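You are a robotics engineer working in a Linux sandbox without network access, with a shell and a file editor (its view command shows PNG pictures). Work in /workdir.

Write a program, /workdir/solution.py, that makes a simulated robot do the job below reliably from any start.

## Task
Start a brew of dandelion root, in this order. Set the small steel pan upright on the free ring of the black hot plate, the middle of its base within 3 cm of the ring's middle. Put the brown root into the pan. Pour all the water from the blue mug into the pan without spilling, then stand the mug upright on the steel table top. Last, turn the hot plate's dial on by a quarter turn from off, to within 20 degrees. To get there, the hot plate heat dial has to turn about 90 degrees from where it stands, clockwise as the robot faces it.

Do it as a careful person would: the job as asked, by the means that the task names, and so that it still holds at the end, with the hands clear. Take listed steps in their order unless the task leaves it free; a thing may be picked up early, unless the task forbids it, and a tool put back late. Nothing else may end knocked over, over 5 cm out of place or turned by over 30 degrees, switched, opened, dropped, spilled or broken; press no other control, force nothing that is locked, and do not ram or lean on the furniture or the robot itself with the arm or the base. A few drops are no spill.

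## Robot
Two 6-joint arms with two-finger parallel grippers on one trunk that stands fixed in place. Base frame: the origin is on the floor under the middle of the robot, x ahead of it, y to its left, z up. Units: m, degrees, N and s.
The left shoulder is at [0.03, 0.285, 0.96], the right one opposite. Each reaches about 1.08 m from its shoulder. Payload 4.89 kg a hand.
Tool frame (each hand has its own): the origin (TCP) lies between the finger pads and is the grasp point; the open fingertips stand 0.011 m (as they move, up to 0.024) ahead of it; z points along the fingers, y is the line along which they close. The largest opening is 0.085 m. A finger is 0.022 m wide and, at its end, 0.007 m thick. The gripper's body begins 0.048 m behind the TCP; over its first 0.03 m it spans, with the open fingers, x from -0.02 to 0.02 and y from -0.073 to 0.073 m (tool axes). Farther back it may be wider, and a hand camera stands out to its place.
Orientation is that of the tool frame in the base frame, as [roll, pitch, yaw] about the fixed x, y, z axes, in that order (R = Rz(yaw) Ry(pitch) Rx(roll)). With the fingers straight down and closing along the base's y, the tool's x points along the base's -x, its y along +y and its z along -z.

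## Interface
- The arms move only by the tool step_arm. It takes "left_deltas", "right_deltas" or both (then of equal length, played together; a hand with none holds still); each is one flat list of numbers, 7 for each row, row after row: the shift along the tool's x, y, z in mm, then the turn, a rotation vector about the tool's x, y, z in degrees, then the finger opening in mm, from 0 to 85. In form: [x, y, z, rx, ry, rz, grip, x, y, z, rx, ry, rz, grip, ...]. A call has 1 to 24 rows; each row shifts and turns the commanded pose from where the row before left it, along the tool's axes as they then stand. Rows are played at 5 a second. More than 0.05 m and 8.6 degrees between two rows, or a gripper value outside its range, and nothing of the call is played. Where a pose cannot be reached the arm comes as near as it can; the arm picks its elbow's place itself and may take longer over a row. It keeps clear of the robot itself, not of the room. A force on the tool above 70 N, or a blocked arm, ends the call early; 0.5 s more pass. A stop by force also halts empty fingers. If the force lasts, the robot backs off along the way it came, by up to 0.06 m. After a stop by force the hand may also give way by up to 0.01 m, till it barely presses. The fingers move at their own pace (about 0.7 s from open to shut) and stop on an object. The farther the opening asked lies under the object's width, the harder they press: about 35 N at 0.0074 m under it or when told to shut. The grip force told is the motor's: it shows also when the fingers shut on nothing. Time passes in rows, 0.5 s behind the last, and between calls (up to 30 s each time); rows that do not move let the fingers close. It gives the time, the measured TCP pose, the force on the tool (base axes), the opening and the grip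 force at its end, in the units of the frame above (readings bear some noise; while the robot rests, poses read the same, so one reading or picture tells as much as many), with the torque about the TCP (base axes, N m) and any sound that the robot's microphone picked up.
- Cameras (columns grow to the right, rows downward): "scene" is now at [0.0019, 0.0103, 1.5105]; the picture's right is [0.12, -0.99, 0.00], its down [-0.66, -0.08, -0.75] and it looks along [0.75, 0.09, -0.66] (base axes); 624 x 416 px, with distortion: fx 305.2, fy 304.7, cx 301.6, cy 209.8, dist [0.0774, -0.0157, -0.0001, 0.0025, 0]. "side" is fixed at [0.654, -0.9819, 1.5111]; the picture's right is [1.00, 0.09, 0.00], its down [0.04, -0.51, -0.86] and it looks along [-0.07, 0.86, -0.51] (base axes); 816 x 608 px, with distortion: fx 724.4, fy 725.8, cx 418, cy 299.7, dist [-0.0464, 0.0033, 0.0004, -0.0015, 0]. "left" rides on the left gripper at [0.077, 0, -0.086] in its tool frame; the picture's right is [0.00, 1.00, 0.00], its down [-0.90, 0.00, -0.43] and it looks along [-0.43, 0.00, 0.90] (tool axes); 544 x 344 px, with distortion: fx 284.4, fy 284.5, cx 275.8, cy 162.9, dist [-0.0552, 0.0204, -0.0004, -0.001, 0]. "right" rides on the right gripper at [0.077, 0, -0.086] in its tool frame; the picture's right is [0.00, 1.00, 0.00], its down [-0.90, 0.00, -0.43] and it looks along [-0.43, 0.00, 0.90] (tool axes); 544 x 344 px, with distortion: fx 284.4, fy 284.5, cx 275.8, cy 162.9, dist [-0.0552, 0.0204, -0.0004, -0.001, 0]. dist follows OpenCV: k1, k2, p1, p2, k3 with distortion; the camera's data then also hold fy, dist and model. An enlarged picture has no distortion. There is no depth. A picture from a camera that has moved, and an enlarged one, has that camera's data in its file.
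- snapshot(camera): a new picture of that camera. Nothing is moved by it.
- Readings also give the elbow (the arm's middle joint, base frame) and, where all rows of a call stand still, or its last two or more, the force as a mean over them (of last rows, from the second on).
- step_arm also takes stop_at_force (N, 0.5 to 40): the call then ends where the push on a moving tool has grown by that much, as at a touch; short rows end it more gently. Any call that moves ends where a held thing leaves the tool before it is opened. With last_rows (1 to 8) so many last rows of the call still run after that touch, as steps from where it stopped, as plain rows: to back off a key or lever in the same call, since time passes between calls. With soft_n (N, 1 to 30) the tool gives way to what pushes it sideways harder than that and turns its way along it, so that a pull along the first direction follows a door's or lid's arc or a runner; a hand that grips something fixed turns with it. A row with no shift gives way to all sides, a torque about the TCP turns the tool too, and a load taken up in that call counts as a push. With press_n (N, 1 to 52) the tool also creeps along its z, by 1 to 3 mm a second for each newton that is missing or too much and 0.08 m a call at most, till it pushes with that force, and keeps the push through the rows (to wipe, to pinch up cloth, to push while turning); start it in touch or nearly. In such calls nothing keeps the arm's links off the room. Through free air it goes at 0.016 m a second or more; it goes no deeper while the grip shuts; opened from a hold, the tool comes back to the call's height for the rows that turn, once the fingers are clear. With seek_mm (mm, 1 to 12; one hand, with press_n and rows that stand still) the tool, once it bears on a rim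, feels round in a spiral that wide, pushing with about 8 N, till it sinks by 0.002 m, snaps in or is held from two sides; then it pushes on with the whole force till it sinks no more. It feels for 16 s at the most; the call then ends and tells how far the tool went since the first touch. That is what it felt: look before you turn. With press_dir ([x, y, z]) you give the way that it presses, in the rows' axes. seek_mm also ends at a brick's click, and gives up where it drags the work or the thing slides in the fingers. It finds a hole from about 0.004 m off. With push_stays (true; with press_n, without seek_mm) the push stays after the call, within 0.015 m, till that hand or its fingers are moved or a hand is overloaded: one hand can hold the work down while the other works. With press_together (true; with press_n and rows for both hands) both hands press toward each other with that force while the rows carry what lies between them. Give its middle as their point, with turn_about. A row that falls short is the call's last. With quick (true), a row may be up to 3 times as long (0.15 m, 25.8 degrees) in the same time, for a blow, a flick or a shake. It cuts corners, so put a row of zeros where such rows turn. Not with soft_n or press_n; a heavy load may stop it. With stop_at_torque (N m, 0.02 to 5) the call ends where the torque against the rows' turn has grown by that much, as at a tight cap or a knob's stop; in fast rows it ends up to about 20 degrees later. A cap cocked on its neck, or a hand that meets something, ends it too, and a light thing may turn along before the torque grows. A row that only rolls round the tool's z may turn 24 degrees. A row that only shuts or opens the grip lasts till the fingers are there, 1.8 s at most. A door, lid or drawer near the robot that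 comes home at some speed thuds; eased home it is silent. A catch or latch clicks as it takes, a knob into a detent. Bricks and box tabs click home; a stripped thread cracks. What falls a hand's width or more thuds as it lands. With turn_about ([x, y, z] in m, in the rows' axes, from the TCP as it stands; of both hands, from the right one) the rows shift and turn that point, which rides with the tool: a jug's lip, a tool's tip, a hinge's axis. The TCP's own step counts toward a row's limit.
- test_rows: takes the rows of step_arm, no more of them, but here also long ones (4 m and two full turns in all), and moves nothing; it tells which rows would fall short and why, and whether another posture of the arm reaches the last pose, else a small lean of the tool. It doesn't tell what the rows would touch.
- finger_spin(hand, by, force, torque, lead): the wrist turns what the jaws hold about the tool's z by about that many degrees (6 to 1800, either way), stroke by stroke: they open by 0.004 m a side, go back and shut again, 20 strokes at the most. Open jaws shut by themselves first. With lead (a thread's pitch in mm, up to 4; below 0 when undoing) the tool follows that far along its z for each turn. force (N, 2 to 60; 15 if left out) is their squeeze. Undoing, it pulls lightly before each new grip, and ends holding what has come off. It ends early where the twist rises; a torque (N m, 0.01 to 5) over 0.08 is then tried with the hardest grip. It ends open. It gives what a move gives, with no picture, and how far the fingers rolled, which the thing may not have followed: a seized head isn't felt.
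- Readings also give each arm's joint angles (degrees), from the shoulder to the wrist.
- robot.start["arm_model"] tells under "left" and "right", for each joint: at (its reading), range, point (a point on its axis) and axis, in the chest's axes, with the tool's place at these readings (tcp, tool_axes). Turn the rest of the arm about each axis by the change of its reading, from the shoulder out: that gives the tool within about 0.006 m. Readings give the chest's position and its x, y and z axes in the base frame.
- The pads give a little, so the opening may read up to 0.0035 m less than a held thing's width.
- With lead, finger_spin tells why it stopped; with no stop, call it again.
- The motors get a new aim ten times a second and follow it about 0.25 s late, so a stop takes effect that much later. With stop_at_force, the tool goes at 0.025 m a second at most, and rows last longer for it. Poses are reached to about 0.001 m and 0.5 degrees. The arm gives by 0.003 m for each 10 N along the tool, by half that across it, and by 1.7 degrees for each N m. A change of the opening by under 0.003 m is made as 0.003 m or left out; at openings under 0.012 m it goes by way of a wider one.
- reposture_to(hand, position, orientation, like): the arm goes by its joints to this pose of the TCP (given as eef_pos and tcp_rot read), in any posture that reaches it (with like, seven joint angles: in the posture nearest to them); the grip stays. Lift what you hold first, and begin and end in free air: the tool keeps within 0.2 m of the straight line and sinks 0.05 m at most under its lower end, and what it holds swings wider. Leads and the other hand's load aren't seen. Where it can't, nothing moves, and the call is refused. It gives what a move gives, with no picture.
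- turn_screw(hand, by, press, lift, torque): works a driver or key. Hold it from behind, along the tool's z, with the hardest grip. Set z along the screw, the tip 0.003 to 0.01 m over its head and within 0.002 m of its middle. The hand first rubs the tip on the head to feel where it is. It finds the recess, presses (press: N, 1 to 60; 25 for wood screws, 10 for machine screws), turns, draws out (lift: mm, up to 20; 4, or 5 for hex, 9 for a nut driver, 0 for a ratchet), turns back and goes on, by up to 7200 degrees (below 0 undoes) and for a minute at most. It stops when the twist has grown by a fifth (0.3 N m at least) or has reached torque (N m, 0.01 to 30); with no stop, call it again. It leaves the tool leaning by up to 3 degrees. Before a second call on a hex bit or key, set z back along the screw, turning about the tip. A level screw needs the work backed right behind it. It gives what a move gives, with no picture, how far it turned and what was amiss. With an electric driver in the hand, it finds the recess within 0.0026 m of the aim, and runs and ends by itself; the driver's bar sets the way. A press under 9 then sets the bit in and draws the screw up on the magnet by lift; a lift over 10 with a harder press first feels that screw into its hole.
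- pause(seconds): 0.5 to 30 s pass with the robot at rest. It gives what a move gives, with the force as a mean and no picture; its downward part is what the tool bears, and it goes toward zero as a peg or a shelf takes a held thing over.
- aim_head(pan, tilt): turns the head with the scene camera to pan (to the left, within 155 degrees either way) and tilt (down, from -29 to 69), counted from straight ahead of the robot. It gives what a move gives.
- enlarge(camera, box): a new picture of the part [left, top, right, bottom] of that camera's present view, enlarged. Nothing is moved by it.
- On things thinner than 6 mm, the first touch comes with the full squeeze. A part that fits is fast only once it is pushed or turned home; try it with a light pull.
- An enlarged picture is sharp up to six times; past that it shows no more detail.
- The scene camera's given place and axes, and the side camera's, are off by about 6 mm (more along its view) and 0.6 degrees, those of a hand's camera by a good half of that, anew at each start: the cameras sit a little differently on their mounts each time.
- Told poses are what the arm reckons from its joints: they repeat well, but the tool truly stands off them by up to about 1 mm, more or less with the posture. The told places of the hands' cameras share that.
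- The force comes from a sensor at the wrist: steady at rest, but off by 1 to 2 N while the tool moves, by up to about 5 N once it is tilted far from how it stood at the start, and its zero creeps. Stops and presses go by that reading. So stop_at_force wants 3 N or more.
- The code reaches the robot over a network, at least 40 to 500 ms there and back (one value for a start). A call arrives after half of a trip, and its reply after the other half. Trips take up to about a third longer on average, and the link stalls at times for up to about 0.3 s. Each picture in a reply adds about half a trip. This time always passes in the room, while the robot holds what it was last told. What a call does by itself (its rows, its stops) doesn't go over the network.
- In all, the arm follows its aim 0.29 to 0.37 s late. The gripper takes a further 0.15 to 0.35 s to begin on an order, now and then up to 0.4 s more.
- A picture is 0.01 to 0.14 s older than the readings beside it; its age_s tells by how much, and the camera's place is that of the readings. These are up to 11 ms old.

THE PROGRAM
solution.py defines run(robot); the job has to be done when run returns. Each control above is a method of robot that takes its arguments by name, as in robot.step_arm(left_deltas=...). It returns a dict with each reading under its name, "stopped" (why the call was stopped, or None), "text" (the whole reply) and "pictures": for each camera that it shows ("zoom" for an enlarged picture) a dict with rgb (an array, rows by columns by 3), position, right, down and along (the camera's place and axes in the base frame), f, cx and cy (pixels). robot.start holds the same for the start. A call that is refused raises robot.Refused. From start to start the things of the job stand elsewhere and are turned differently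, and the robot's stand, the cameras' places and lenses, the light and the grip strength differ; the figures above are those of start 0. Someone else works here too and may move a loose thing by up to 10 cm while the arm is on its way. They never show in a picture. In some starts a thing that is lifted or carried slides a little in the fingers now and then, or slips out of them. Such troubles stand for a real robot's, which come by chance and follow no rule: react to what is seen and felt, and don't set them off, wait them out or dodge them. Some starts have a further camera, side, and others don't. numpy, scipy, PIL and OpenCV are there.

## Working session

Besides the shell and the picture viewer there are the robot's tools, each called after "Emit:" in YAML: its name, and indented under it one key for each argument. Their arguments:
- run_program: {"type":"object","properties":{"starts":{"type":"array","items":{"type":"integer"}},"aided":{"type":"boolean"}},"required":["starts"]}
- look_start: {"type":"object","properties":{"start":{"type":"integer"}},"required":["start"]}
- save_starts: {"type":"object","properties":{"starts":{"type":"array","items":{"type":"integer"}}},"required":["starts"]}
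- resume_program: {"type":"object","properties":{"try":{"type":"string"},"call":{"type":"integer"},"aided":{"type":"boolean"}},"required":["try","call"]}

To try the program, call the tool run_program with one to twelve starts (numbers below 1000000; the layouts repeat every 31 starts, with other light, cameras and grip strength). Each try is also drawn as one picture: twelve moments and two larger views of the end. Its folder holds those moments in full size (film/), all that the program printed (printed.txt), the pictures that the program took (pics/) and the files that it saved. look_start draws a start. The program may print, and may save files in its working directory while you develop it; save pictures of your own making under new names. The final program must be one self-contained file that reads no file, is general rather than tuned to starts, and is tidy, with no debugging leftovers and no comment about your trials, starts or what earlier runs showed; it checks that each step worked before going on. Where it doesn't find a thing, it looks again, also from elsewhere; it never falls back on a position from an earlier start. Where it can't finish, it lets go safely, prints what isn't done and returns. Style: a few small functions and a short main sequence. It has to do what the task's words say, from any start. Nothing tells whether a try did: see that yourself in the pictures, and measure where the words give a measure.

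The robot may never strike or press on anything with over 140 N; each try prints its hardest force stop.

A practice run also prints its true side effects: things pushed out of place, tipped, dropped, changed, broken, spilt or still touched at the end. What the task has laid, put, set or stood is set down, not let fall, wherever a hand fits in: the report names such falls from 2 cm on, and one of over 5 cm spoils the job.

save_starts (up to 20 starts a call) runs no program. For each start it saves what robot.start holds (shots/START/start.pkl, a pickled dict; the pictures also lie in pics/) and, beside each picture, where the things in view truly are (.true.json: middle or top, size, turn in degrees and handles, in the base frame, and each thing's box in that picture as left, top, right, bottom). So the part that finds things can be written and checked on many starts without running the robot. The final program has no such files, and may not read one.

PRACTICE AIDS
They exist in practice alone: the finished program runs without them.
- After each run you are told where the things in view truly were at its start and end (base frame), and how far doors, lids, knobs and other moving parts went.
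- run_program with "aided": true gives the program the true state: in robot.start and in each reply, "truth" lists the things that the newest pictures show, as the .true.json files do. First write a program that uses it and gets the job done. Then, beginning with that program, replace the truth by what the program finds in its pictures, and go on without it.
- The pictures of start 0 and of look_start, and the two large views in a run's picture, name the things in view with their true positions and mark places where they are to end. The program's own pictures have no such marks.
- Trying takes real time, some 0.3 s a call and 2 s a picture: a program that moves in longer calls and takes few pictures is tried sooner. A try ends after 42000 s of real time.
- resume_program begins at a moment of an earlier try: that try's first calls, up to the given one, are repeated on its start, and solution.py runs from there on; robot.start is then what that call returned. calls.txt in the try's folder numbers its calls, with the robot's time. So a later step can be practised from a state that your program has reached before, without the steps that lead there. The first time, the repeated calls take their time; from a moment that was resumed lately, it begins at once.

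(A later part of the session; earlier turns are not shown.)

```bash
cd /workdir && sed -n 460,900p solution.py
```

```text
            if score > 0:
                found.append((score * liking * (1 - abs(aside) / 200), list(path)))
    return found


def best_pours(found, hold, start, most_turn):
    """Of these, the best few that keep the handle out of the stream and turn the hand little from where it starts."""
    def liking(path):
        handle_rise = (path[-1] @ inv(hold))[2, 0]
        return np.interp(handle_rise, (-0.6, -0.35), (0, 1)) * (1 - gap(start, path[0])[1] / most_turn)

    return sorted([(score * liking(path), path) for score, path in found], key=first, reverse=True)[:6]


def plan_pour(side, mug, pan, root, blocks):
    """Pinch the mug so that it can be brought over the pan and tipped."""
    around, known, options = blocks + vessel_blocks(PAN, pan), {}, []
    for score, grasp, hold in pinches(side, MUG, mug, around, (28, 38, 48)):
        kind = tuple(hold[2].round(3))  # the same all round the rim
        if kind not in known:
            known[kind] = pours(side, hold, pan, root, around)
        options += [Plan(min(score, pour_score), grasp, hold, path)
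                    for pour_score, path in best_pours(known[kind], hold, mug @ hold, 900)]
    return with_route(side, options, lambda plan: lifted(mug @ plan.hold, 0.03), around,
                      lambda plan: vessel_balls(MUG, plan.hold))


def plan_stand(side, start, hold, places, blocks):
    """The place where the hand best stands the mug that it holds."""
    def liking(place):
        return ease(side, [place @ hold, lifted(place @ hold, CARRY)], blocks) - gap(start, place @ hold)[1] / 600

    return max(places, key=liking)


def parked(side, aside=0):
    sign = mirror(side)[1]
    return turn(z=-sign * abs(aside) / 2) @ shift(0.3, sign * 0.7, 1.32) @ aim(sign * 30)


def viewpoints(side, start, spot, distance, blocks, facing):
    """The poses from which the hand camera has a free view of a spot; first those near, and looking along `facing`."""
    sight = np.c_[mapped(CAMERA, np.linspace((0, 0, 0.1), (0, 0, distance - 0.1), 4)), np.full(4, 0.015)]
    options = []
    for azimuth, slant in product(range(0, 360, 15), (-25, -10, 10, 25, 35, 45, 55, 65)):
        camera = shift(*spot) @ aim(azimuth, slant) @ shift(z=-distance)
        pose, askew = camera @ inv(CAMERA), np.degrees(np.arccos(np.clip(camera[:3, 2] @ facing, -1, 1)))
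        score = ease(side, [pose], blocks, sight)
        if score > 0.4 and askew < 56:
            options.append((score - askew / 90 - (25 - min(slant, 25)) / 200 - gap(start, pose)[1] / 600, pose))
    return [pose for _, pose in sorted(options, key=first, reverse=True)]


# ---------------------------------------------------------------- seeing: models of the things are matched to pictures


def blur(image, sigma):
    return cv2.GaussianBlur(image, (0, 0), sigma)


class View:
    """A picture, as the features by which things are told: edges, darkness, blue and brown."""

    def __init__(self, picture, opening=None):
        self.picture, self.eye = picture, np.array(picture["position"])
        self.axes = np.array([picture["right"], picture["down"], picture["along"]])
        logs = np.log(blur(picture["rgb"].astype("f4"), 0.7) + 25)
        red, green, blue = logs.transpose(2, 0, 1)
        self.dark, self.blue = -logs.mean(2), blue - np.maximum(red, green)
        self.brown = np.minimum(blur(green - blue, 0.8), 3 * blur(red - green, 0.8))
        self.seen = np.pad(np.ones(np.subtract(red.shape, 4), "f4"), 2)
        for sign in (1, -1) if opening is not None else ():
            self.hide_finger(sign, opening / 2)
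        down, right = np.gradient(logs, axis=(0, 1))
        slope = np.mean((right + 1j * down) ** 2, axis=2)  # squared, so that light-to-dark counts like dark-to-light
        size = np.sqrt(np.abs(slope))
        edges = slope / (size + 1e-6) / (blur(size, 4) + 0.015)
        self.edges = blur(edges.real, 1.0) + 1j * blur(edges.imag, 1.0)

    def hide_finger(self, sign, aside):
        tool = np.eye(4)
        tool[:3] = np.c_[-self.axes[1], self.axes[0], self.axes[2], self.eye]
        tip = 0.026 - 7 * aside ** 2
        pad = [(x, aside + y, z) for x in (-0.012, 0.012) for y in (-0.001, 0.008) for z in (tip, tip - 0.04)]
        links = [(x, y, z) for x in (-0.014, 0.014) for y, z in (
            (aside, tip - 0.04), (aside + 0.024, tip - 0.034), (0.07, -0.06), (0.0, -0.062))]
        for corners in (pad, links):
            pixels = self.pixels(mapped(tool @ inv(CAMERA), np.multiply(corners, (1, sign, 1))))
            cv2.fillConvexPoly(self.seen, cv2.convexHull(np.c_[pixels.real, pixels.imag].astype("i4")), 0)

    def scale(self, points):
        """Pixels to the metre at these points."""
        return self.picture["f"] / np.maximum((points - self.eye) @ self.axes[2], 0.01)

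    def pixels(self, points):
        """Where points show, as column + 1j * row."""
        camera, local = self.picture, (points - self.eye) @ self.axes.T
        x, y = (np.clip(local[..., k] / np.maximum(local[..., 2], 1e-3), -1.5, 1.5) for k in (0, 1))
        (k1, k2, p1, p2, k3), r2 = camera.get("dist", [0] * 5), x * x + y * y
        bulge = 1 + r2 * (k1 + r2 * (k2 + r2 * k3)) + 2 * (p1 * y + p2 * x)
        return (camera["cx"] + camera["f"] * (x * bulge + p2 * r2)
                + 1j * (camera["cy"] + camera.get("fy", camera["f"]) * (y * bulge + p1 * r2)))

    def at(self, image, pixels):
        return image[np.clip(pixels.imag + 0.5, 0, image.shape[0] - 1).astype(int),
                     np.clip(pixels.real + 0.5, 0, image.shape[1] - 1).astype(int)]

    def spots(self, height, step):
        """The points at this height that show at every so many pixels."""
        rows, columns = np.mgrid[0:self.seen.shape[0]:step, 0:self.seen.shape[1]:step].reshape(2, -1)
        camera = self.picture
        rays = np.c_[columns - camera["cx"], rows - camera["cy"], np.full(len(rows), camera["f"])] @ self.axes
        rays = rays[rays[:, 2] < -0.25 * camera["f"]]
        return self.eye + rays * (height - self.eye[2]) / rays[:, 2:]

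    def mean(self, values, pixels):
        """The mean over what isn't hidden, scaled down where much is."""
        seen = self.at(self.seen, pixels)
        return (values * seen).sum(-1) / np.maximum(seen.sum(-1), 0.6 * seen.shape[-1])

    def outline(self, poses, *lines):
        """For each pose, how well the picture's edges follow these lines of a model."""
        traces = [self.pixels(mapped_by_each(poses, line)) for line in lines]
        middles = np.hstack([(trace[:, 1:] + trace[:, :-1]) / 2 for trace in traces])
        courses = np.hstack([np.diff(trace) for trace in traces]) + 1e-9
        return self.mean(np.minimum(-(self.at(self.edges, middles) * courses.conj() / courses).real, 1.5), middles)

    def rod(self, feature, poses, line, radii, cap):
        """For each pose, by how much a rod along this line stands out in a feature from what lies on both sides."""
        points = mapped_by_each(poses, line)
        trace = self.pixels(points)
        course, half = np.gradient(trace, axis=1) + 1e-9, radii * self.scale(points)
        across = 1j * course / np.abs(course)
        inside = np.mean([self.at(feature, trace + across * half * k) for k in (-0.6, 0, 0.6)], 0)
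        left, right = (self.at(feature, trace + across * (1.15 * half + 2.5) * k) for k in (-1, 1))
        return self.mean(np.clip((inside - np.maximum(left, right)) / cap, -1, 1), trace)


def peaks(score, poses, count, apart=0.012):
    """The best few of these poses that aren't next to a better one."""
    scores = np.concatenate([[]] + [score(poses[k:k + 5000]) for k in range(0, len(poses), 5000)])
    while count and len(poses):
        best, count = poses[scores.argmax()], count - 1
        yield best
        far = np.linalg.norm(poses[:, :3, 3] - best[:3, 3], axis=1) > apart
        poses, scores = poses[far], scores[far]


def refine(score, pose, **reach):
    """The best pose within this reach of the given one, as (score, pose)."""
    for part in (1, 0.25, 0.08):
        poses = pose @ nudges(**{way: np.linspace(-far, far, 9) * part for way, far in reach.items()})
        scores = score(poses)
        pose = poses[scores.argmax()]
    return scores.max(), pose


def best_above(least, fits):
    score, pose = max(fits, key=first, default=(0, None))
    return pose if score > least else None


def best_heading(score, pose):
    return next(peaks(score, pose @ nudges(yaw=np.arange(0, 360, 2)), 1))


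def hoop(radius, z, count=32):
    return circle(radius, z, count)[[*range(count), 0]]


PLATE_TOP = [np.linspace((*a, PLATE_Z), (*b, PLATE_Z), 17) for a, b in (
    ((-0.176, -0.14), (0.143, -0.14)), ((0.143, -0.14), (0.143, 0.14)),
    ((0.143, 0.14), (-0.176, 0.14)), ((-0.176, 0.14), (-0.176, -0.14)))]


def find_plate(view):
    """The hot plate's frame, by the two circles of its ring and the outline of its top."""
    def ring(poses):
        return view.outline(poses, hoop(0.104, PLATE_Z), hoop(0.044, PLATE_Z, 16))

    def whole(poses):
        return np.sqrt(np.maximum(ring(poses), 0) * np.maximum(view.outline(poses, *PLATE_TOP), 0))

    spots = view.spots(PLATE_Z, 2) * (1, 1, 0)
    spots = spots[np.linalg.norm(spots, axis=1) < 1.3]
    found = [refine(whole, best_heading(whole, refine(ring, pose, x=0.006, y=0.006)[1]), x=0.003, y=0.003, yaw=3)
             for pose in peaks(ring, poses_at(spots), 5)]
    return best_above(0.8, found)


def sides(line, half_widths):
    return [line + np.outer(half_widths, (0, sign, 0)) for sign in (1, -1)]


RIMS = {"pan": hoop(0.0695, 0.07), "mug": hoop(0.0425, 0.078)}
PAN_HANDLE = np.linspace((0.075, 0, 0.055), (0.2, 0, 0.086), 16), np.interp(range(16), (4, 12), (0.0105, 0.015))
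ROOT_BENDS = (-1.1, 0, 1.1)
MUG_HANDLE = (mapped(shift(0.05, 0, 0.045) @ turn(x=90), circle(0.022, count=16)[[4, 3, 2, 1, 0, 15]]),
              np.full(6, 0.0075))


def handle_likeness(view, vessel, poses):
    if vessel is MUG:
        on, *beside = (view.pixels(mapped_by_each(poses @ turn(z=angle), MUG_HANDLE[0])) for angle in (0, 25, -25))
        bluer = view.at(view.blue, on) - view.at(view.blue, np.array(beside)).mean(0)
        return 0.24 * view.outline(poses, *sides(*MUG_HANDLE)) + 0.6 * view.mean(np.clip(bluer / 0.25, -1, 1), on)
    return 0.6 * (view.outline(poses, *sides(*PAN_HANDLE)) + view.rod(view.dark, poses, *PAN_HANDLE, 0.35).clip(0))


def find_vessel(view, vessel, spots, guess):
    """A vessel that stands on one of these spots, by its rim and its handle."""
    def rim(poses):
        return np.max([view.outline(poses, RIMS[vessel.name] * (size, size, 1)) for size in sizes], 0)

    sizes = (1,) if guess is None else (0.96, 1, 1.035)  # from close by, the camera's error along its view shows
    handle = partial(handle_likeness, view, vessel)
    fits = [refine(rim, pose, x=0.005, y=0.005) for pose in peaks(rim, poses_at(spots), 8)]
    for rim_score, pose in sorted(fits, key=first, reverse=True):
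        pose = best_heading(handle, pose)
        handle_score = handle(pose[None])[0]
        skin = view.at(view.blue, view.pixels(mapped(pose, np.r_[circle(MUG.wall, 0.04, 16), MUG_HANDLE[0]])))
        is_blue = np.sort(skin)[-5:].mean() > np.median(view.blue) + 0.14
        if rim_score < (0.72 if handle_score > 0.8 else 0.85) or vessel is MUG and not is_blue:
            continue
        if handle_score > 0.33 or vessel is MUG and guess is None:
            return pose
        if vessel is PAN and guess is not None and gap(pose, guess)[0] < 0.02:  # a black handle over the black plate
            return shift(*(pose - guess)[:3, 3]) @ guess
    return None


def root_likeness(view, poses, bend=0.0):
    along = np.linspace(-0.063, 0.063, 15)
    line, radii = np.c_[along, bend * (along - 0.015) ** 2, 0 * along], 0.005 + 0.043 * along
    brown = view.rod(view.brown, poses, line[6:], radii[6:], 0.25)
    shape = view.outline(poses, *sides(line, radii)) + view.rod(view.dark, poses, line, radii, 0.5)
    return np.sqrt(np.maximum(brown, 0) * np.maximum(shape, 0))


def fit_root(view, poses, least, **reach):
    return best_above(least, [refine(partial(root_likeness, view, bend=bend), pose, **reach)
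                              for pose in poses for bend in ROOT_BENDS])


def find_root(view, poses, least):
    """The root near one of these poses: a tapered, slightly bent rod that is darker and browner than its ground."""
    rough = [pose @ turn(z=flip) for pose in peaks(partial(root_likeness, view), poses, 3, 0.04) for flip in (0, 180)]
    return fit_root(view, rough, least, x=0.024, y=0.004, yaw=8)


def find_root_in_pan(view, pan):
    lies = product(range(0, 360, 6), np.arange(-0.03, 0.031, 0.003))
    return find_root(view, np.array([root_pose(pan, *lie) for lie in lies]), 0.3)


def footholds(view, plate, height):
    """The places on the table and on the hot plate above which something at this height would show."""
    found = []
    for level in (TABLE_Z, PLATE_Z):
        spots = view.spots(level + height, 2) - (0, 0, height)
        x, y, _ = mapped(inv(plate), spots).T
        on_plate, in_oven = (abs(x + 0.0165) < 0.16) & (abs(y) < 0.14), (x > -0.125) & (y > 0.425)
        found.append(spots[(abs(x) < 0.288) & (y > -0.25) & (y < 0.9) & ~in_oven & (on_plate == (level == PLATE_Z))])
    return np.concatenate(found)


def find(view, thing, plate, guess=None):
    """The pose of a thing on the table or the hot plate, or None. A close look at a guess has to be surer."""
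    if thing is not ROOT:
        return find_vessel(view, thing, footholds(view, plate, thing.height), guess)
    spots = footholds(view, plate, 0.007) + (0, 0, 0.007)
    browner = view.at(view.brown - blur(view.brown, 8), view.pixels(spots))
    poses = poses_at(spots[np.argsort(browner)[-400:]])[:, None] @ nudges(yaw=np.arange(0, 360, 10))
    return find_root(view, poses.reshape(-1, 4, 4), 0.5 if guess is None else 0.62)


def silhouette(view, vessel, pose):
    """The lines of a vessel that show from the camera: its rim, the near side of its foot and its two flanks."""
    x, y, _ = mapped(inv(pose), view.eye)
    angles = np.arctan2(y, x) + np.arccos(min(vessel.wall / np.hypot(x, y), 1)) * np.linspace(-1, 1, 13)
    foot = np.c_[vessel.wall * np.cos(angles), vessel.wall * np.sin(angles), np.full(13, 0.003)]
    flanks = [np.linspace(end, end + (0, 0, vessel.height - 0.01), 9) for end in foot[[0, -1]]]
    return [RIMS[vessel.name], foot * (0.97, 0.97, 1)] + flanks


AROUND = nudges(x=np.arange(-0.1, 0.1, 0.003), y=np.arange(-0.1, 0.1, 0.003))


def vessel_likeness(view, vessel, pose):
    """A score for the poses near this one."""
    lines = silhouette(view, MUG, pose) if vessel is MUG else [RIMS["pan"], hoop(0.06, 0.005, 24)]
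    return lambda poses: view.outline(poses, *lines)


def refit(view, thing, pose):
    """The pose of a thing that is expected within about a centimetre of the given one, or None."""
    if thing is ROOT:
        return fit_root(view, [pose], 0.35, x=0.012, y=0.012)
    likeness = vessel_likeness(view, thing, pose)
    elsewhere = likeness(pose @ AROUND[np.linalg.norm(AROUND[:, :3, 3], axis=1) > 0.02]).max()
    fit = refine(likeness, pose, x=0.012, y=0.012, z=0.008)  # z: the camera's error
    return best_above(max(0.4, elsewhere - 0.05), [fit])


def turned_toward(point, poses):
    """These poses of a round thing, each turned about its own z to have x toward a point."""
    return poses @ nudges(yaw=bearing(np.einsum("nij,ni->jn", poses[:, :3, :3], point - poses[:, :3, 3])))


def find_tipped_pan(views, plate):
    """The pan if several views agree that it leans on the hot plate's edge or lies on its side there, or else None."""
    lines = silhouette(views[0], PAN, shift(*views[0].eye - (0.4, 0, 0)))  # as it shows from along its x

    def body(poses):
        return np.mean([view.outline(turned_toward(view.eye, poses), *lines) for view in views], 0)

    def handle(poses):
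        return np.mean([handle_likeness(view, PAN, poses) for view in views], 0)

    spots = plate @ nudges(x=np.arange(-0.2, 0.2, 0.005), y=np.arange(0.14, 0.31, 0.005), z=TABLE_Z)
    attitudes = [shift(z=0.062 * np.sin(np.radians(tilt))) @ turn(z=swing) @ turn(x=-tilt)
                 for tilt, swing in product((0, 28, 36, 44, 52, 83), range(-45, 46, 9))]
    rough = peaks(body, (spots[:, None] @ attitudes).reshape(-1, 4, 4), 3)
    pose = best_above(0.48, [refine(body, pose, x=0.006, y=0.006, roll=5, pitch=5) for pose in rough])
    return None if pose is None or pose[2, 2] > 0.96 else best_heading(handle, pose)


def best_slide(score, pose, grip):
    """The best pose to which a held thing can have slid and turned about the grip, as (score, pose)."""
    random, middle = np.random.default_rng(0), np.zeros(6)
    spread = np.diag(np.square([0.008, 0.001, 0.012, 8, 14, 6]))
    for _ in range(14):
        slides = random.multivariate_normal(middle, spread, 1200)
        poses = grip @ poses_at(slides[:, :3], slides[:, 3:]) @ inv(grip) @ pose
        scores = score(poses)
        best = slides[np.argsort(scores)[-60:]]
        middle, spread = best.mean(0), 1.4 * np.cov(best.T)
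    return scores.max(), poses[scores.argmax()]


def find_held_mug(view, mug, tool):
    """The mug in the fingers, where it may have slid and turned from this pose: by its outline and its blue side."""
    rim, foot, *flanks = silhouette(view, MUG, turned_toward(view.eye, mug[None])[0])
    blue = np.clip(view.blue - np.median(view.blue[view.seen == 0]), 0, 0.2) / 0.2  # bluer than the fingers
    grip = tool @ shift(z=0.01)

    def blueness(poses, out):
        wider = 1 + np.array([out, out, 0]) / MUG.wall
        border = np.r_[foot - (0, 0, out), foot + (0, 0, 0.07 + out), np.vstack(flanks) * wider]
        pixels = view.pixels(mapped_by_each(poses, border))
        return view.mean(view.at(blue, pixels), pixels)

    def likeness(poses):
        poses = turned_toward(view.eye, poses)
        contrast = np.mean([blueness(poses, -out) - blueness(poses, out) for out in (0.002, 0.006, 0.015)], 0)
        askew = np.linalg.det((inv(poses) @ grip)[:, :2, [1, 3]])  # pinching fingers close toward the mug's axis
        return contrast + view.outline(poses, rim, foot, *flanks) - 0.2 * (askew / 0.01) ** 2

    score, seen = best_slide(likeness, mug, grip)
    return best_above(0.85, [(score, seen @ turn(z=-bearing((inv(mug) @ seen)[:3, 0])))])


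def find_dial(view, plate):
    """The dial, turned about its x as its bar stands, or None."""
    face = mapped(shift(-0.014) @ turn(y=90), hoop(0.0155, 0))
    bar = sides(np.linspace((-0.023, 0, -0.014), (-0.023, 0, 0.014), 17), np.full(17, 0.0038))

    def likeness(poses):
        return (view.outline(poses, face) + view.outline(poses, *bar)) / 2

    shifts = np.arange(-0.012, 0.0121, 0.0008)
    poses = plate @ DIAL @ nudges(y=shifts, z=shifts, roll=np.arange(-40, 140, 5))
    fits = [refine(likeness, pose, y=0.001, z=0.001, roll=6) for pose in peaks(likeness, poses, 3, 0.002)]
    return best_above(0.45, fits)


# ---------------------------------------------------------------- the robot at the table


class Trouble(Exception):
    """A step can't go on as planned."""


def require(condition, otherwise):
    if not condition:
        raise Trouble(otherwise)


class Hand:
    def __init__(self, robot, side):
        self.robot, self.side, self.grip, self.trail = robot, side, 85.0, []
        self.read(robot.start)

    def read(self, reply):
        self.pose = shift(*reply[self.side + "_eef_pos"])
        self.pose[:3, :3] = Rotation.from_euler("xyz", reply[self.side + "_tcp_rot"], degrees=True).as_matrix()
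        self.width, self.pressure = reply[self.side + "_grip_width"], reply[self.side + "_finger_force"]
        return reply["stopped"]

    def holds(self):
        return self.width > 0.002 and self.pressure > 4

    def nearest(self, poses):
        return int(np.argmin([stride(self.pose, pose) for pose in poses]))

    def play(self, poses, **options):
        """Play these poses as rows; returns why that ended early, if it did."""
        for start in range(0, len(poses), 24):
            chunk, rows = poses[start:start + 24], []
            for a, b in zip([self.pose] + chunk, chunk):
                step = inv(a) @ b
                rows += [*step[:3, 3] * 1000, *Rotation.from_matrix(step[:3, :3]).as_rotvec(degrees=True), self.grip]
            stopped = self.read(self.robot.step_arm(**{self.side + "_deltas": list(map(float, rows))}, **options))
            self.trail += chunk[:1 + self.nearest(chunk)]
            if stopped or np.greater(gap(self.pose, chunk[-1]), (0.01, 4)).any():
                return stopped or "it fell short"
        return None

    def move(self, *path, grip=None, step=0.04, twist=7.0):
        self.grip = self.grip if grip is None else grip
        stopped = self.play(between([self.pose, *path], step, twist))
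        require(not stopped, f"the arm was stopped: {stopped}")

    def feel(self, goal, force, step=0.005):
        """Go slowly toward the goal; True if that ends at a touch."""
        return bool(self.play(between([self.pose, goal], step), stop_at_force=force))

    def retrace(self):
        """Go back along the trail, higher up if that is stopped, and down till what is held bears."""
        origin = self.trail[0]
        way = [pose for pose in self.trail[::-1] if gap(pose, origin)[0] > 0.035] + [lifted(origin, 0.03)]
        for rise in (0, 0.03, 0.06):
            way = way[1 + self.nearest(way):] or way[-1:]
            if not self.play(between([self.pose] + [lifted(pose, rise) for pose in way], 0.02, 4)):
                break
        self.feel(lifted(origin, -0.01), 4.5)

    def squeeze(self, grip, **options):
        self.grip = grip
        self.play([self.pose], **options)
```

```bash
cd /workdir && sed -n 900,1310p solution.py
```

```text
    def view(self, box=None):
        if box:
            return View(self.robot.enlarge(camera=self.side, box=box)["pictures"]["zoom"])
        return View(self.robot.snapshot(camera=self.side)["pictures"][self.side], self.width)


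class Bench:
    """The working hand, what it holds, and where things were last seen."""

    def __init__(self, robot):
        self.robot, self.hands = robot, {side: Hand(robot, side) for side in ("left", "right")}
        self.hand = self.idle = self.plate = self.held = self.hold = self.fallen = self.root_in_pan = None
        self.places, self.doubted, self.poured = {}, {}, False

    def blocks(self, but=None):
        blocks = [block(np.eye(4), *spans) for spans in TRUNK] + [block(self.plate, *spans) for spans in FURNITURE]
        for vessel in (PAN, MUG):
            if vessel.name in self.places and vessel is not but:
                blocks += vessel_blocks(vessel, self.places[vessel.name])
        return blocks + arm_blocks(self.idle.side, self.idle.pose)

    def go(self, goal, load=NO_LOAD, **manner):
        score, path = route(self.hand.side, self.hand.pose, goal, self.blocks(but=self.held), load)
        require(score > 0, "there is no free way for the arm")
        self.hand.move(*path[1:], **manner)

    def views(self, spot, distance, facing=(0, 0, -1), count=2, box=None):
        """Views of a spot by the hand camera, each from another side."""
        poses = viewpoints(self.hand.side, self.hand.pose, spot, distance, self.blocks(), facing)
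        while poses and count:
            score, path = route(self.hand.side, self.hand.pose, poses[0], self.blocks())
            poses = [pose for pose in poses if gap(pose, path[-1])[1] > (35 if score > 0.5 else 1)]
            if score > 0.5:
                count -= 1
                self.hand.move(*path[1:], grip=85)
                yield self.hand.view(box)

    def head_view(self, pan, tilt, box):
        self.robot.aim_head(pan=pan, tilt=tilt)
        return View(self.robot.enlarge(camera="scene", box=box)["pictures"]["zoom"])

    def sweep(self):
        """Views of the surroundings: by the head, and by the hands where their arms are in its way."""
        for hand in self.hands.values():
            hand.move(parked(hand.side))
        for aside in (0, -35, 35):
            yield self.head_view(self.robot.start["head pan, tilt"][0] + aside, 38, [132, 90, 492, 330])
            for hand in self.hands.values():
                hand.move(parked(hand.side, aside))
                yield hand.view()

    def locate_plate(self):
        """Find the hot plate, choose the arm on its side, and take a closer look."""
        for view in self.sweep():
            self.plate = find_plate(view)
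            if self.plate is not None:
                left, right = self.hands["left"], self.hands["right"]
                self.hand, self.idle = (left, right) if self.plate[1, 3] > 0 else (right, left)
                self.idle.move(parked(self.idle.side))
                for near in self.views(mapped(self.plate, (-0.03, 0, PLATE_Z)), 0.42):
                    plate = find_plate(near)
                    if plate is not None:
                        self.plate = plate
                        return
                self.go(parked(self.hand.side))
        raise Trouble("I can't find the hot plate")

    def guesses(self, thing):
        """Where a thing may be: where it was last seen, then what shows in wide views of the table."""
        if thing.name in self.places:
            yield self.places[thing.name]
        for x, y in ((-0.12, 0.25), (-0.15, 0.0), (-0.15, 0.5)):
            for view in self.views(mapped(self.plate, (x, y, TABLE_Z)), 0.52):
                for other in (PAN, MUG, ROOT):
                    pose = find(view, other, self.plate) if other is thing or other.name not in self.places else None
                    if pose is not None:
                        self.places[other.name] = pose
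                        if other is thing:
                            yield pose

    def locate(self, thing):
        for guess in self.guesses(thing):
            for view in self.views(mapped(guess, thing.middle), 0.3):
                pose = find(view, thing, self.plate, guess)
                if pose is not None:
                    self.places[thing.name] = pose
                    return pose
        raise Trouble(f"I can't find the {thing.name}")

    def doubt(self, thing):
        """Have a thing looked for anew, unless that has been done already and it was found at the same place."""
        earlier, self.doubted[thing.name] = self.doubted.get(thing.name, np.eye(4)), self.places[thing.name]
        require(gap(earlier, self.places[thing.name])[0] < 0.02, f"I can't see the {thing.name} where it was")

    def confirm(self, thing):
        """See that a thing is still where it was, and tell its place, made more exact across the fingers."""
        place, across = self.places[thing.name], self.hand.pose[:3, 1] * (1, 1, 0)
        seen = refit(self.hand.view(), thing, place)
        if seen is not None:
            return shift(*across * (across @ (seen - place)[:3, 3])) @ place
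        self.doubt(thing)
        return place

    def glance(self, vessel):
        """See by the head, unless the arm hides it, that a vessel hasn't been moved while the hand looked elsewhere."""
        place = self.places[vessel.name]
        x, y, z = place[:3, 3] - HEAD
        view = self.head_view(bearing((x, y)), bearing((np.hypot(x, y), -z)), [222, 140, 402, 260])
        seen = next(peaks(vessel_likeness(view, vessel, place), place @ AROUND, 1))
        if gap(seen, place)[0] > 0.038 and not arm_hides(self.hand.side, self.hand.pose, view.eye, place[:3, 3]):
            self.doubt(vessel)

    def seize(self, vessel, plan, opening):
        """Come down on a vessel and shut the fingers on it; returns where it stands."""
        hand = self.hand
        self.go(self.places[vessel.name] @ lifted(plan.grasp, HOVER), grip=opening)
        place = self.confirm(vessel)
        hand.move(place @ lifted(plan.grasp, HOVER - 0.01))
        require(not hand.feel(place @ plan.grasp, 3.5), f"the hand met something on its way down to the {vessel.name}")
        hand.squeeze(0)
        require(hand.holds(), f"the fingers missed the {vessel.name}")
        return place

    def release(self, vessel, place, opening):
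        self.hand.squeeze(opening)
        self.held, self.fallen, self.places[vessel.name] = None, None, place
        self.hand.move(lifted(self.hand.pose, HOVER), step=0.015)

    def pick_up(self, vessel, plan):
        place = self.seize(vessel, plan, vessel.opening)
        self.held, self.hold, self.hand.trail = vessel, plan.hold, [place @ plan.grasp]
        self.hand.move(lifted(place @ plan.grasp, 0.01), lifted(place @ plan.hold, 0.03), step=0.008, twist=2)

    def check_mug(self):
        """See how the mug lies in the fingers by now; returns its tilt."""
        tool = self.hand.pose
        seen = find_held_mug(self.hand.view(), tool @ inv(self.hold), tool)
        require(seen is not None, "I can't see the mug in the fingers")
        self.hold = inv(seen) @ tool
        return np.degrees(np.arccos(seen[2, 2]))

    def carry(self, goal):
        self.go(goal, vessel_balls(self.held, self.hold), step=0.02, twist=4)

    def stand(self, place):
        """Carry the held vessel over this place, lower it till it bears there, and let go."""
        hand, vessel = self.hand, self.held
        self.carry(lifted(place @ self.hold, CARRY))
        if vessel is MUG:
            self.check_mug()
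            hand.move(lifted(place @ self.hold, 0.03), step=0.015, twist=3)
        touched = hand.feel(lifted(place @ self.hold, -0.015), 4.5)
        require(touched and hand.holds(), f"the {vessel.name} didn't come to stand")
        self.release(vessel, place, vessel.opening)

    def pull_pan(self):
        """Slide the pan nearer by its handle."""
        plan = plan_pull(self.hand.side, self.places["pan"], self.plate, self.blocks(but=PAN))
        require(plan, "the pan is out of reach")
        self.seize(PAN, plan, 70)
        self.hand.move(*plan.path, step=0.01, twist=2)
        self.release(PAN, plan.path[-1] @ inv(plan.hold), 70)
        return self.locate(PAN)

    def move_vessel(self, vessel, places):
        pose, blocks, shape = self.places[vessel.name], self.blocks(but=vessel), vessel
        if vessel is PAN and self.root_in_pan is not None:
            shape = PAN._replace(parts=np.r_[PAN.parts, root_balls(inv(self.root_in_pan))])
        plan = plan_carry(self.hand.side, shape, pose, places, blocks)
        if vessel is PAN and pose[2, 3] < TABLE_Z + 0.01 and (not plan or plan.score < 0.1):
            plan = plan_carry(self.hand.side, shape, self.pull_pan(), places, blocks)
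        require(plan, f"the {vessel.name} is out of reach")
        self.pick_up(vessel, plan)
        self.stand(plan.path[-1] @ inv(plan.hold))
        return self.locate(vessel)

    def let_go(self):
        """Put back what the hand still holds, the way it came, and lift the hand clear."""
        hand = self.hand
        if self.held and hand.holds():
            hand.retrace()
        elif self.held:
            self.fallen = self.held
        self.held = None
        hand.squeeze(hand.grip if hand.grip > 20 else min(1000 * hand.width + 22, 85))
        hand.play(between([hand.pose, lifted(hand.pose, HOVER)], 0.015))


# ---------------------------------------------------------------- the job


def locate_fallen_pan(bench):
    """A pan that has left the fingers may have come down on the hot plate's edge and tipped."""
    spot = mapped(bench.plate, (-0.03, 0.23, PLATE_Z))
    views = [view for facing in circle(0.5, -0.87, 4) for view in bench.views(spot, 0.45, facing, 1)]
    pan = find_tipped_pan(views, bench.plate) if views else None
    if pan is None:
        return bench.locate(PAN)
    bench.places["pan"] = pan
    if pan[2, 2] < 0.3:
        above, before, behind = plan_tip_back(bench.hand.side, pan, bench.blocks(but=PAN))
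        bench.go(above, grip=0)
        require(not bench.hand.feel(before, 3.5), "the hand met something on its way down to the pan")
        bench.hand.feel(behind, 10)
        raise Trouble("the pan lay on its side and had to be tipped back")
    return pan


def set_pan(bench):
    def off_ring(pan):
        return gap(pan, bench.plate @ shift(z=PLATE_Z))[0]

    require(next(bench.guesses(MUG), None) is not None, "I can't find the mug, which the arm has to keep clear of")
    pan = locate_fallen_pan(bench) if bench.fallen is PAN else bench.locate(PAN)
    if bench.fallen is PAN or off_ring(pan) > 0.017:
        require(off_ring(bench.move_vessel(PAN, ring_places(bench.plate))) < 0.017, "the pan stands off the ring")


def root_is_in_pan(bench, looks):
    for view in bench.views(mapped(bench.places["pan"], PAN.middle), 0.3, count=looks):
        pan = refit(view, PAN, bench.places["pan"])
        root = None if pan is None else find_root_in_pan(view, pan)
        if root is not None:
            bench.root_in_pan = inv(pan) @ root
            return True
    return False


def straddle_root(bench, grasp):
    """Bring the fingers down on both sides of the root, till they touch the table."""
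    hand = bench.hand
    bench.go(bench.places["root"] @ grasp @ shift(z=-HOVER), grip=26)
    grasp = bench.confirm(ROOT) @ grasp
    hand.move(grasp @ shift(z=-0.045))
    require(not hand.feel(lifted(grasp, 0.008), 3.5), "the hand met something on its way down to the root")
    hand.feel(lifted(grasp, -0.008), 3)
    hand.move(lifted(hand.pose, 0.001))


def free_root(bench):
    """Find the root. Where it lies too close to something for an upright grasp, draw it out with slanting fingers."""
    hand, root = bench.hand, bench.locate(ROOT)
    if root_grasps(hand.side, root, bench.blocks()):
        return root
    grasp, drawn = plan_draw(hand.side, root, bench.plate, bench.blocks())
    require(grasp is not None, "the root is out of reach")
    straddle_root(bench, grasp)
    hand.squeeze(17)
    hand.move(drawn @ inv(root) @ hand.pose, step=0.007)
    hand.squeeze(26)
    hand.move(hand.pose @ shift(z=-HOVER), step=0.015)
    bench.places["root"] = drawn
    return bench.locate(ROOT)


def take_root(bench, grasp):
    hand = bench.hand
    straddle_root(bench, grasp)
    hand.squeeze(ROOT_GRIP)
    require(hand.holds(), "the fingers missed the root")
    clear = plan_lift(hand.side, hand.pose, grasp, bench.blocks())
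    bench.held, hand.trail = ROOT, [clear]
    hand.move(lifted(clear, 0.003), lifted(clear, 0.03), step=0.008)


def lay_root(bench, plan):
    hand, (above, laid) = bench.hand, plan.path
    bench.go(above, root_balls(plan.hold), step=0.03)
    bench.confirm(PAN)
    hand.move(lifted(laid, 0.03), step=0.015)
    hand.feel(lifted(laid, 0.003), 3, step=0.002)  # no lower, as a root snaps when its end is pressed
    depth = PLATE_Z + PAN.height - mapped(hand.pose, ROOT_SEAT)[2]
    require(depth > 0.005, "the root has turned in the fingers and would lie across the rim")
    hand.squeeze(22)
    bench.held = None
    hand.move(above, step=0.015)


def pour_from(bench, mug):
    return plan_pour(bench.hand.side, mug, bench.places["pan"], bench.root_in_pan, bench.blocks(but=MUG))


def add_root(bench):
    set_pan(bench)
    if root_is_in_pan(bench, 1):
        return
    pour = pour_from(bench, bench.locate(MUG)) or pour_from(bench, table_places(bench.plate)[0])
    require(pour, "there is no room to pour into the pan")
    tipped_mug = pour.path[-1] @ inv(pour.hold)
    plan = plan_root(bench.hand.side, free_root(bench), bench.places["pan"], tipped_mug, bench.blocks(but=PAN))
    require(plan, "the root is out of reach")
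    take_root(bench, plan.grasp)
    lay_root(bench, plan)
    require(root_is_in_pan(bench, 3), "I can't see the root in the pan")


def take_mug(bench):
    """Bring the mug upright over the pan; where it stands too awkwardly for pouring, stand it elsewhere first."""
    plan = pour_from(bench, bench.locate(MUG))
    if not plan or plan.score < 0.3:
        plan = pour_from(bench, bench.move_vessel(MUG, table_places(bench.plate)))
    require(plan, "the mug is out of reach")
    bench.pick_up(MUG, plan)
    bench.carry(plan.path[0])
    bench.glance(PAN)


def tip_mug(bench, path):
    """Tip the mug along this path, further if it has slid back in the fingers, and right it again."""
    hand, hold, trail, blocks = bench.hand, bench.hold, list(bench.hand.trail), bench.blocks(but=MUG)
    hand.move(*path[LEAD_IN], step=0.015, twist=3)
    for part, seconds in ((STROKE, 1), (REST, 2.5)):
        hand.move(*path[part])
        bench.robot.pause(seconds=seconds)
    bench.poured = bench.check_mug() >= EMPTY_TILT
    further, back = path[-1] @ inv(hold) @ bench.hold, [lifted(pose, 0.025) for pose in path[:0:-1]]
    if not bench.poured and ease(hand.side, [hand.pose, further], blocks) > 0:
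        hand.move(further, step=0.008, twist=3)
        bench.robot.pause(seconds=2.5)
        bench.poured = bench.check_mug() >= EMPTY_TILT
    hand.move(*back if ease(hand.side, back, blocks) > 0 else path[::-1], step=0.02)
    hand.trail = trail


def pour_water(bench):
    if bench.poured:
        return
    set_pan(bench)
    take_mug(bench)
    bench.check_mug()
    found = pours(bench.hand.side, bench.hold, bench.places["pan"], bench.root_in_pan, bench.blocks(but=MUG))
    found = best_pours(found, bench.hold, bench.hand.pose, 200)
    require(found and found[0][0] > 0.1, "the mug has slid too far in the fingers")
    path = found[0][1]
    bench.carry(path[0])
    tip_mug(bench, path)
    require(bench.poured, "the mug didn't tip far enough")


def stand_mug(bench):
    if bench.held:
        hand = bench.hand
        bench.stand(plan_stand(hand.side, hand.pose, bench.hold, table_places(bench.plate), bench.blocks(but=MUG)))
    if bench.locate(MUG)[2, 3] > TABLE_Z + 0.01 or bench.fallen is MUG:
        bench.move_vessel(MUG, table_places(bench.plate))


def read_dial(bench):
    """The dial's frame, and how far it has been turned on."""
    expected = bench.plate @ DIAL
    for view in bench.views(mapped(expected, (-0.015, 0, 0)), 0.22, expected[:3, 0], 3, [166, 93, 386, 233]):
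        dial = find_dial(view, bench.plate)
        if dial is not None:
            moved = inv(expected) @ dial
            return expected @ shift(*moved[:3, 3] * 0.6), np.degrees(np.arctan2(moved[2, 1], moved[1, 1]))
    raise Trouble("I can't see the dial")


def twist_dial(bench, dial, by):
    """Grip the dial and turn it in three strokes, letting the hand settle on its middle before each."""
    hand, angles = bench.hand, np.linspace(-by / 2, by / 2, 19)
    bench.go(dial_pose(dial, angles[0], 0.03, 0.06), grip=48)
    try:
        require(not hand.feel(dial_pose(dial, angles[0], 0.026), 3.5), "the hand met something on its way to the dial")
        require(hand.feel(dial_pose(dial, angles[0], 0.0), 3), "the fingers didn't reach the dial's foot")
        dial = dial @ shift(0.012 + mapped(inv(dial), (hand.pose @ shift(z=0.014))[:3, 3])[0])
        hand.move(dial_pose(dial, angles[0]))
        for start in (0, 6, 12):
            hand.squeeze(0, soft_n=3)
            require(hand.width > 0.028, "the fingers missed the dial")
            dial = shift(*(hand.pose - dial_pose(dial, angles[start]))[:3, 3]) @ dial
            hand.move(*[dial_pose(dial, angle) for angle in angles[start + 1:start + 7]])
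    finally:
        hand.squeeze(48)
        hand.play(between([hand.pose, hand.pose @ shift(z=-HOVER)], 0.015))


def turn_dial(bench):
    set_pan(bench)
    dial, angle = read_dial(bench)
    if abs(angle - 90) > 13:
        twist_dial(bench, dial, 90 if abs(angle) < 13 else 90 - angle)
        require(abs(read_dial(bench)[1] - 90) <= 13, "the dial doesn't stand at a quarter turn")


STEPS = [("set the pan on the ring", set_pan), ("put the root into the pan", add_root), ("pour the water", pour_water),
         ("stand the mug on the table", stand_mug), ("turn the dial", turn_dial)]


def attempt(step, bench, tries=5):
    for left in reversed(range(tries)):
        try:
            return step(bench)
        except (Trouble, bench.robot.Refused) as trouble:
            print(f"{trouble}." + (" I'll try again." if left else ""))
            bench.let_go()
    raise Trouble("that went wrong too often")


def run(robot):
    bench, todo = Bench(robot), list(STEPS)
    try:
        bench.locate_plate()
        while todo:
            attempt(todo[0][1], bench)
            todo.pop(0)
        bench.go(parked(bench.hand.side))
    except (Trouble, robot.Refused) as trouble:
        print(f"Stopping, as {trouble}.")
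    print("Not done: " + "; ".join(name for name, _ in todo) + "." if todo else "The brew is started.")
```

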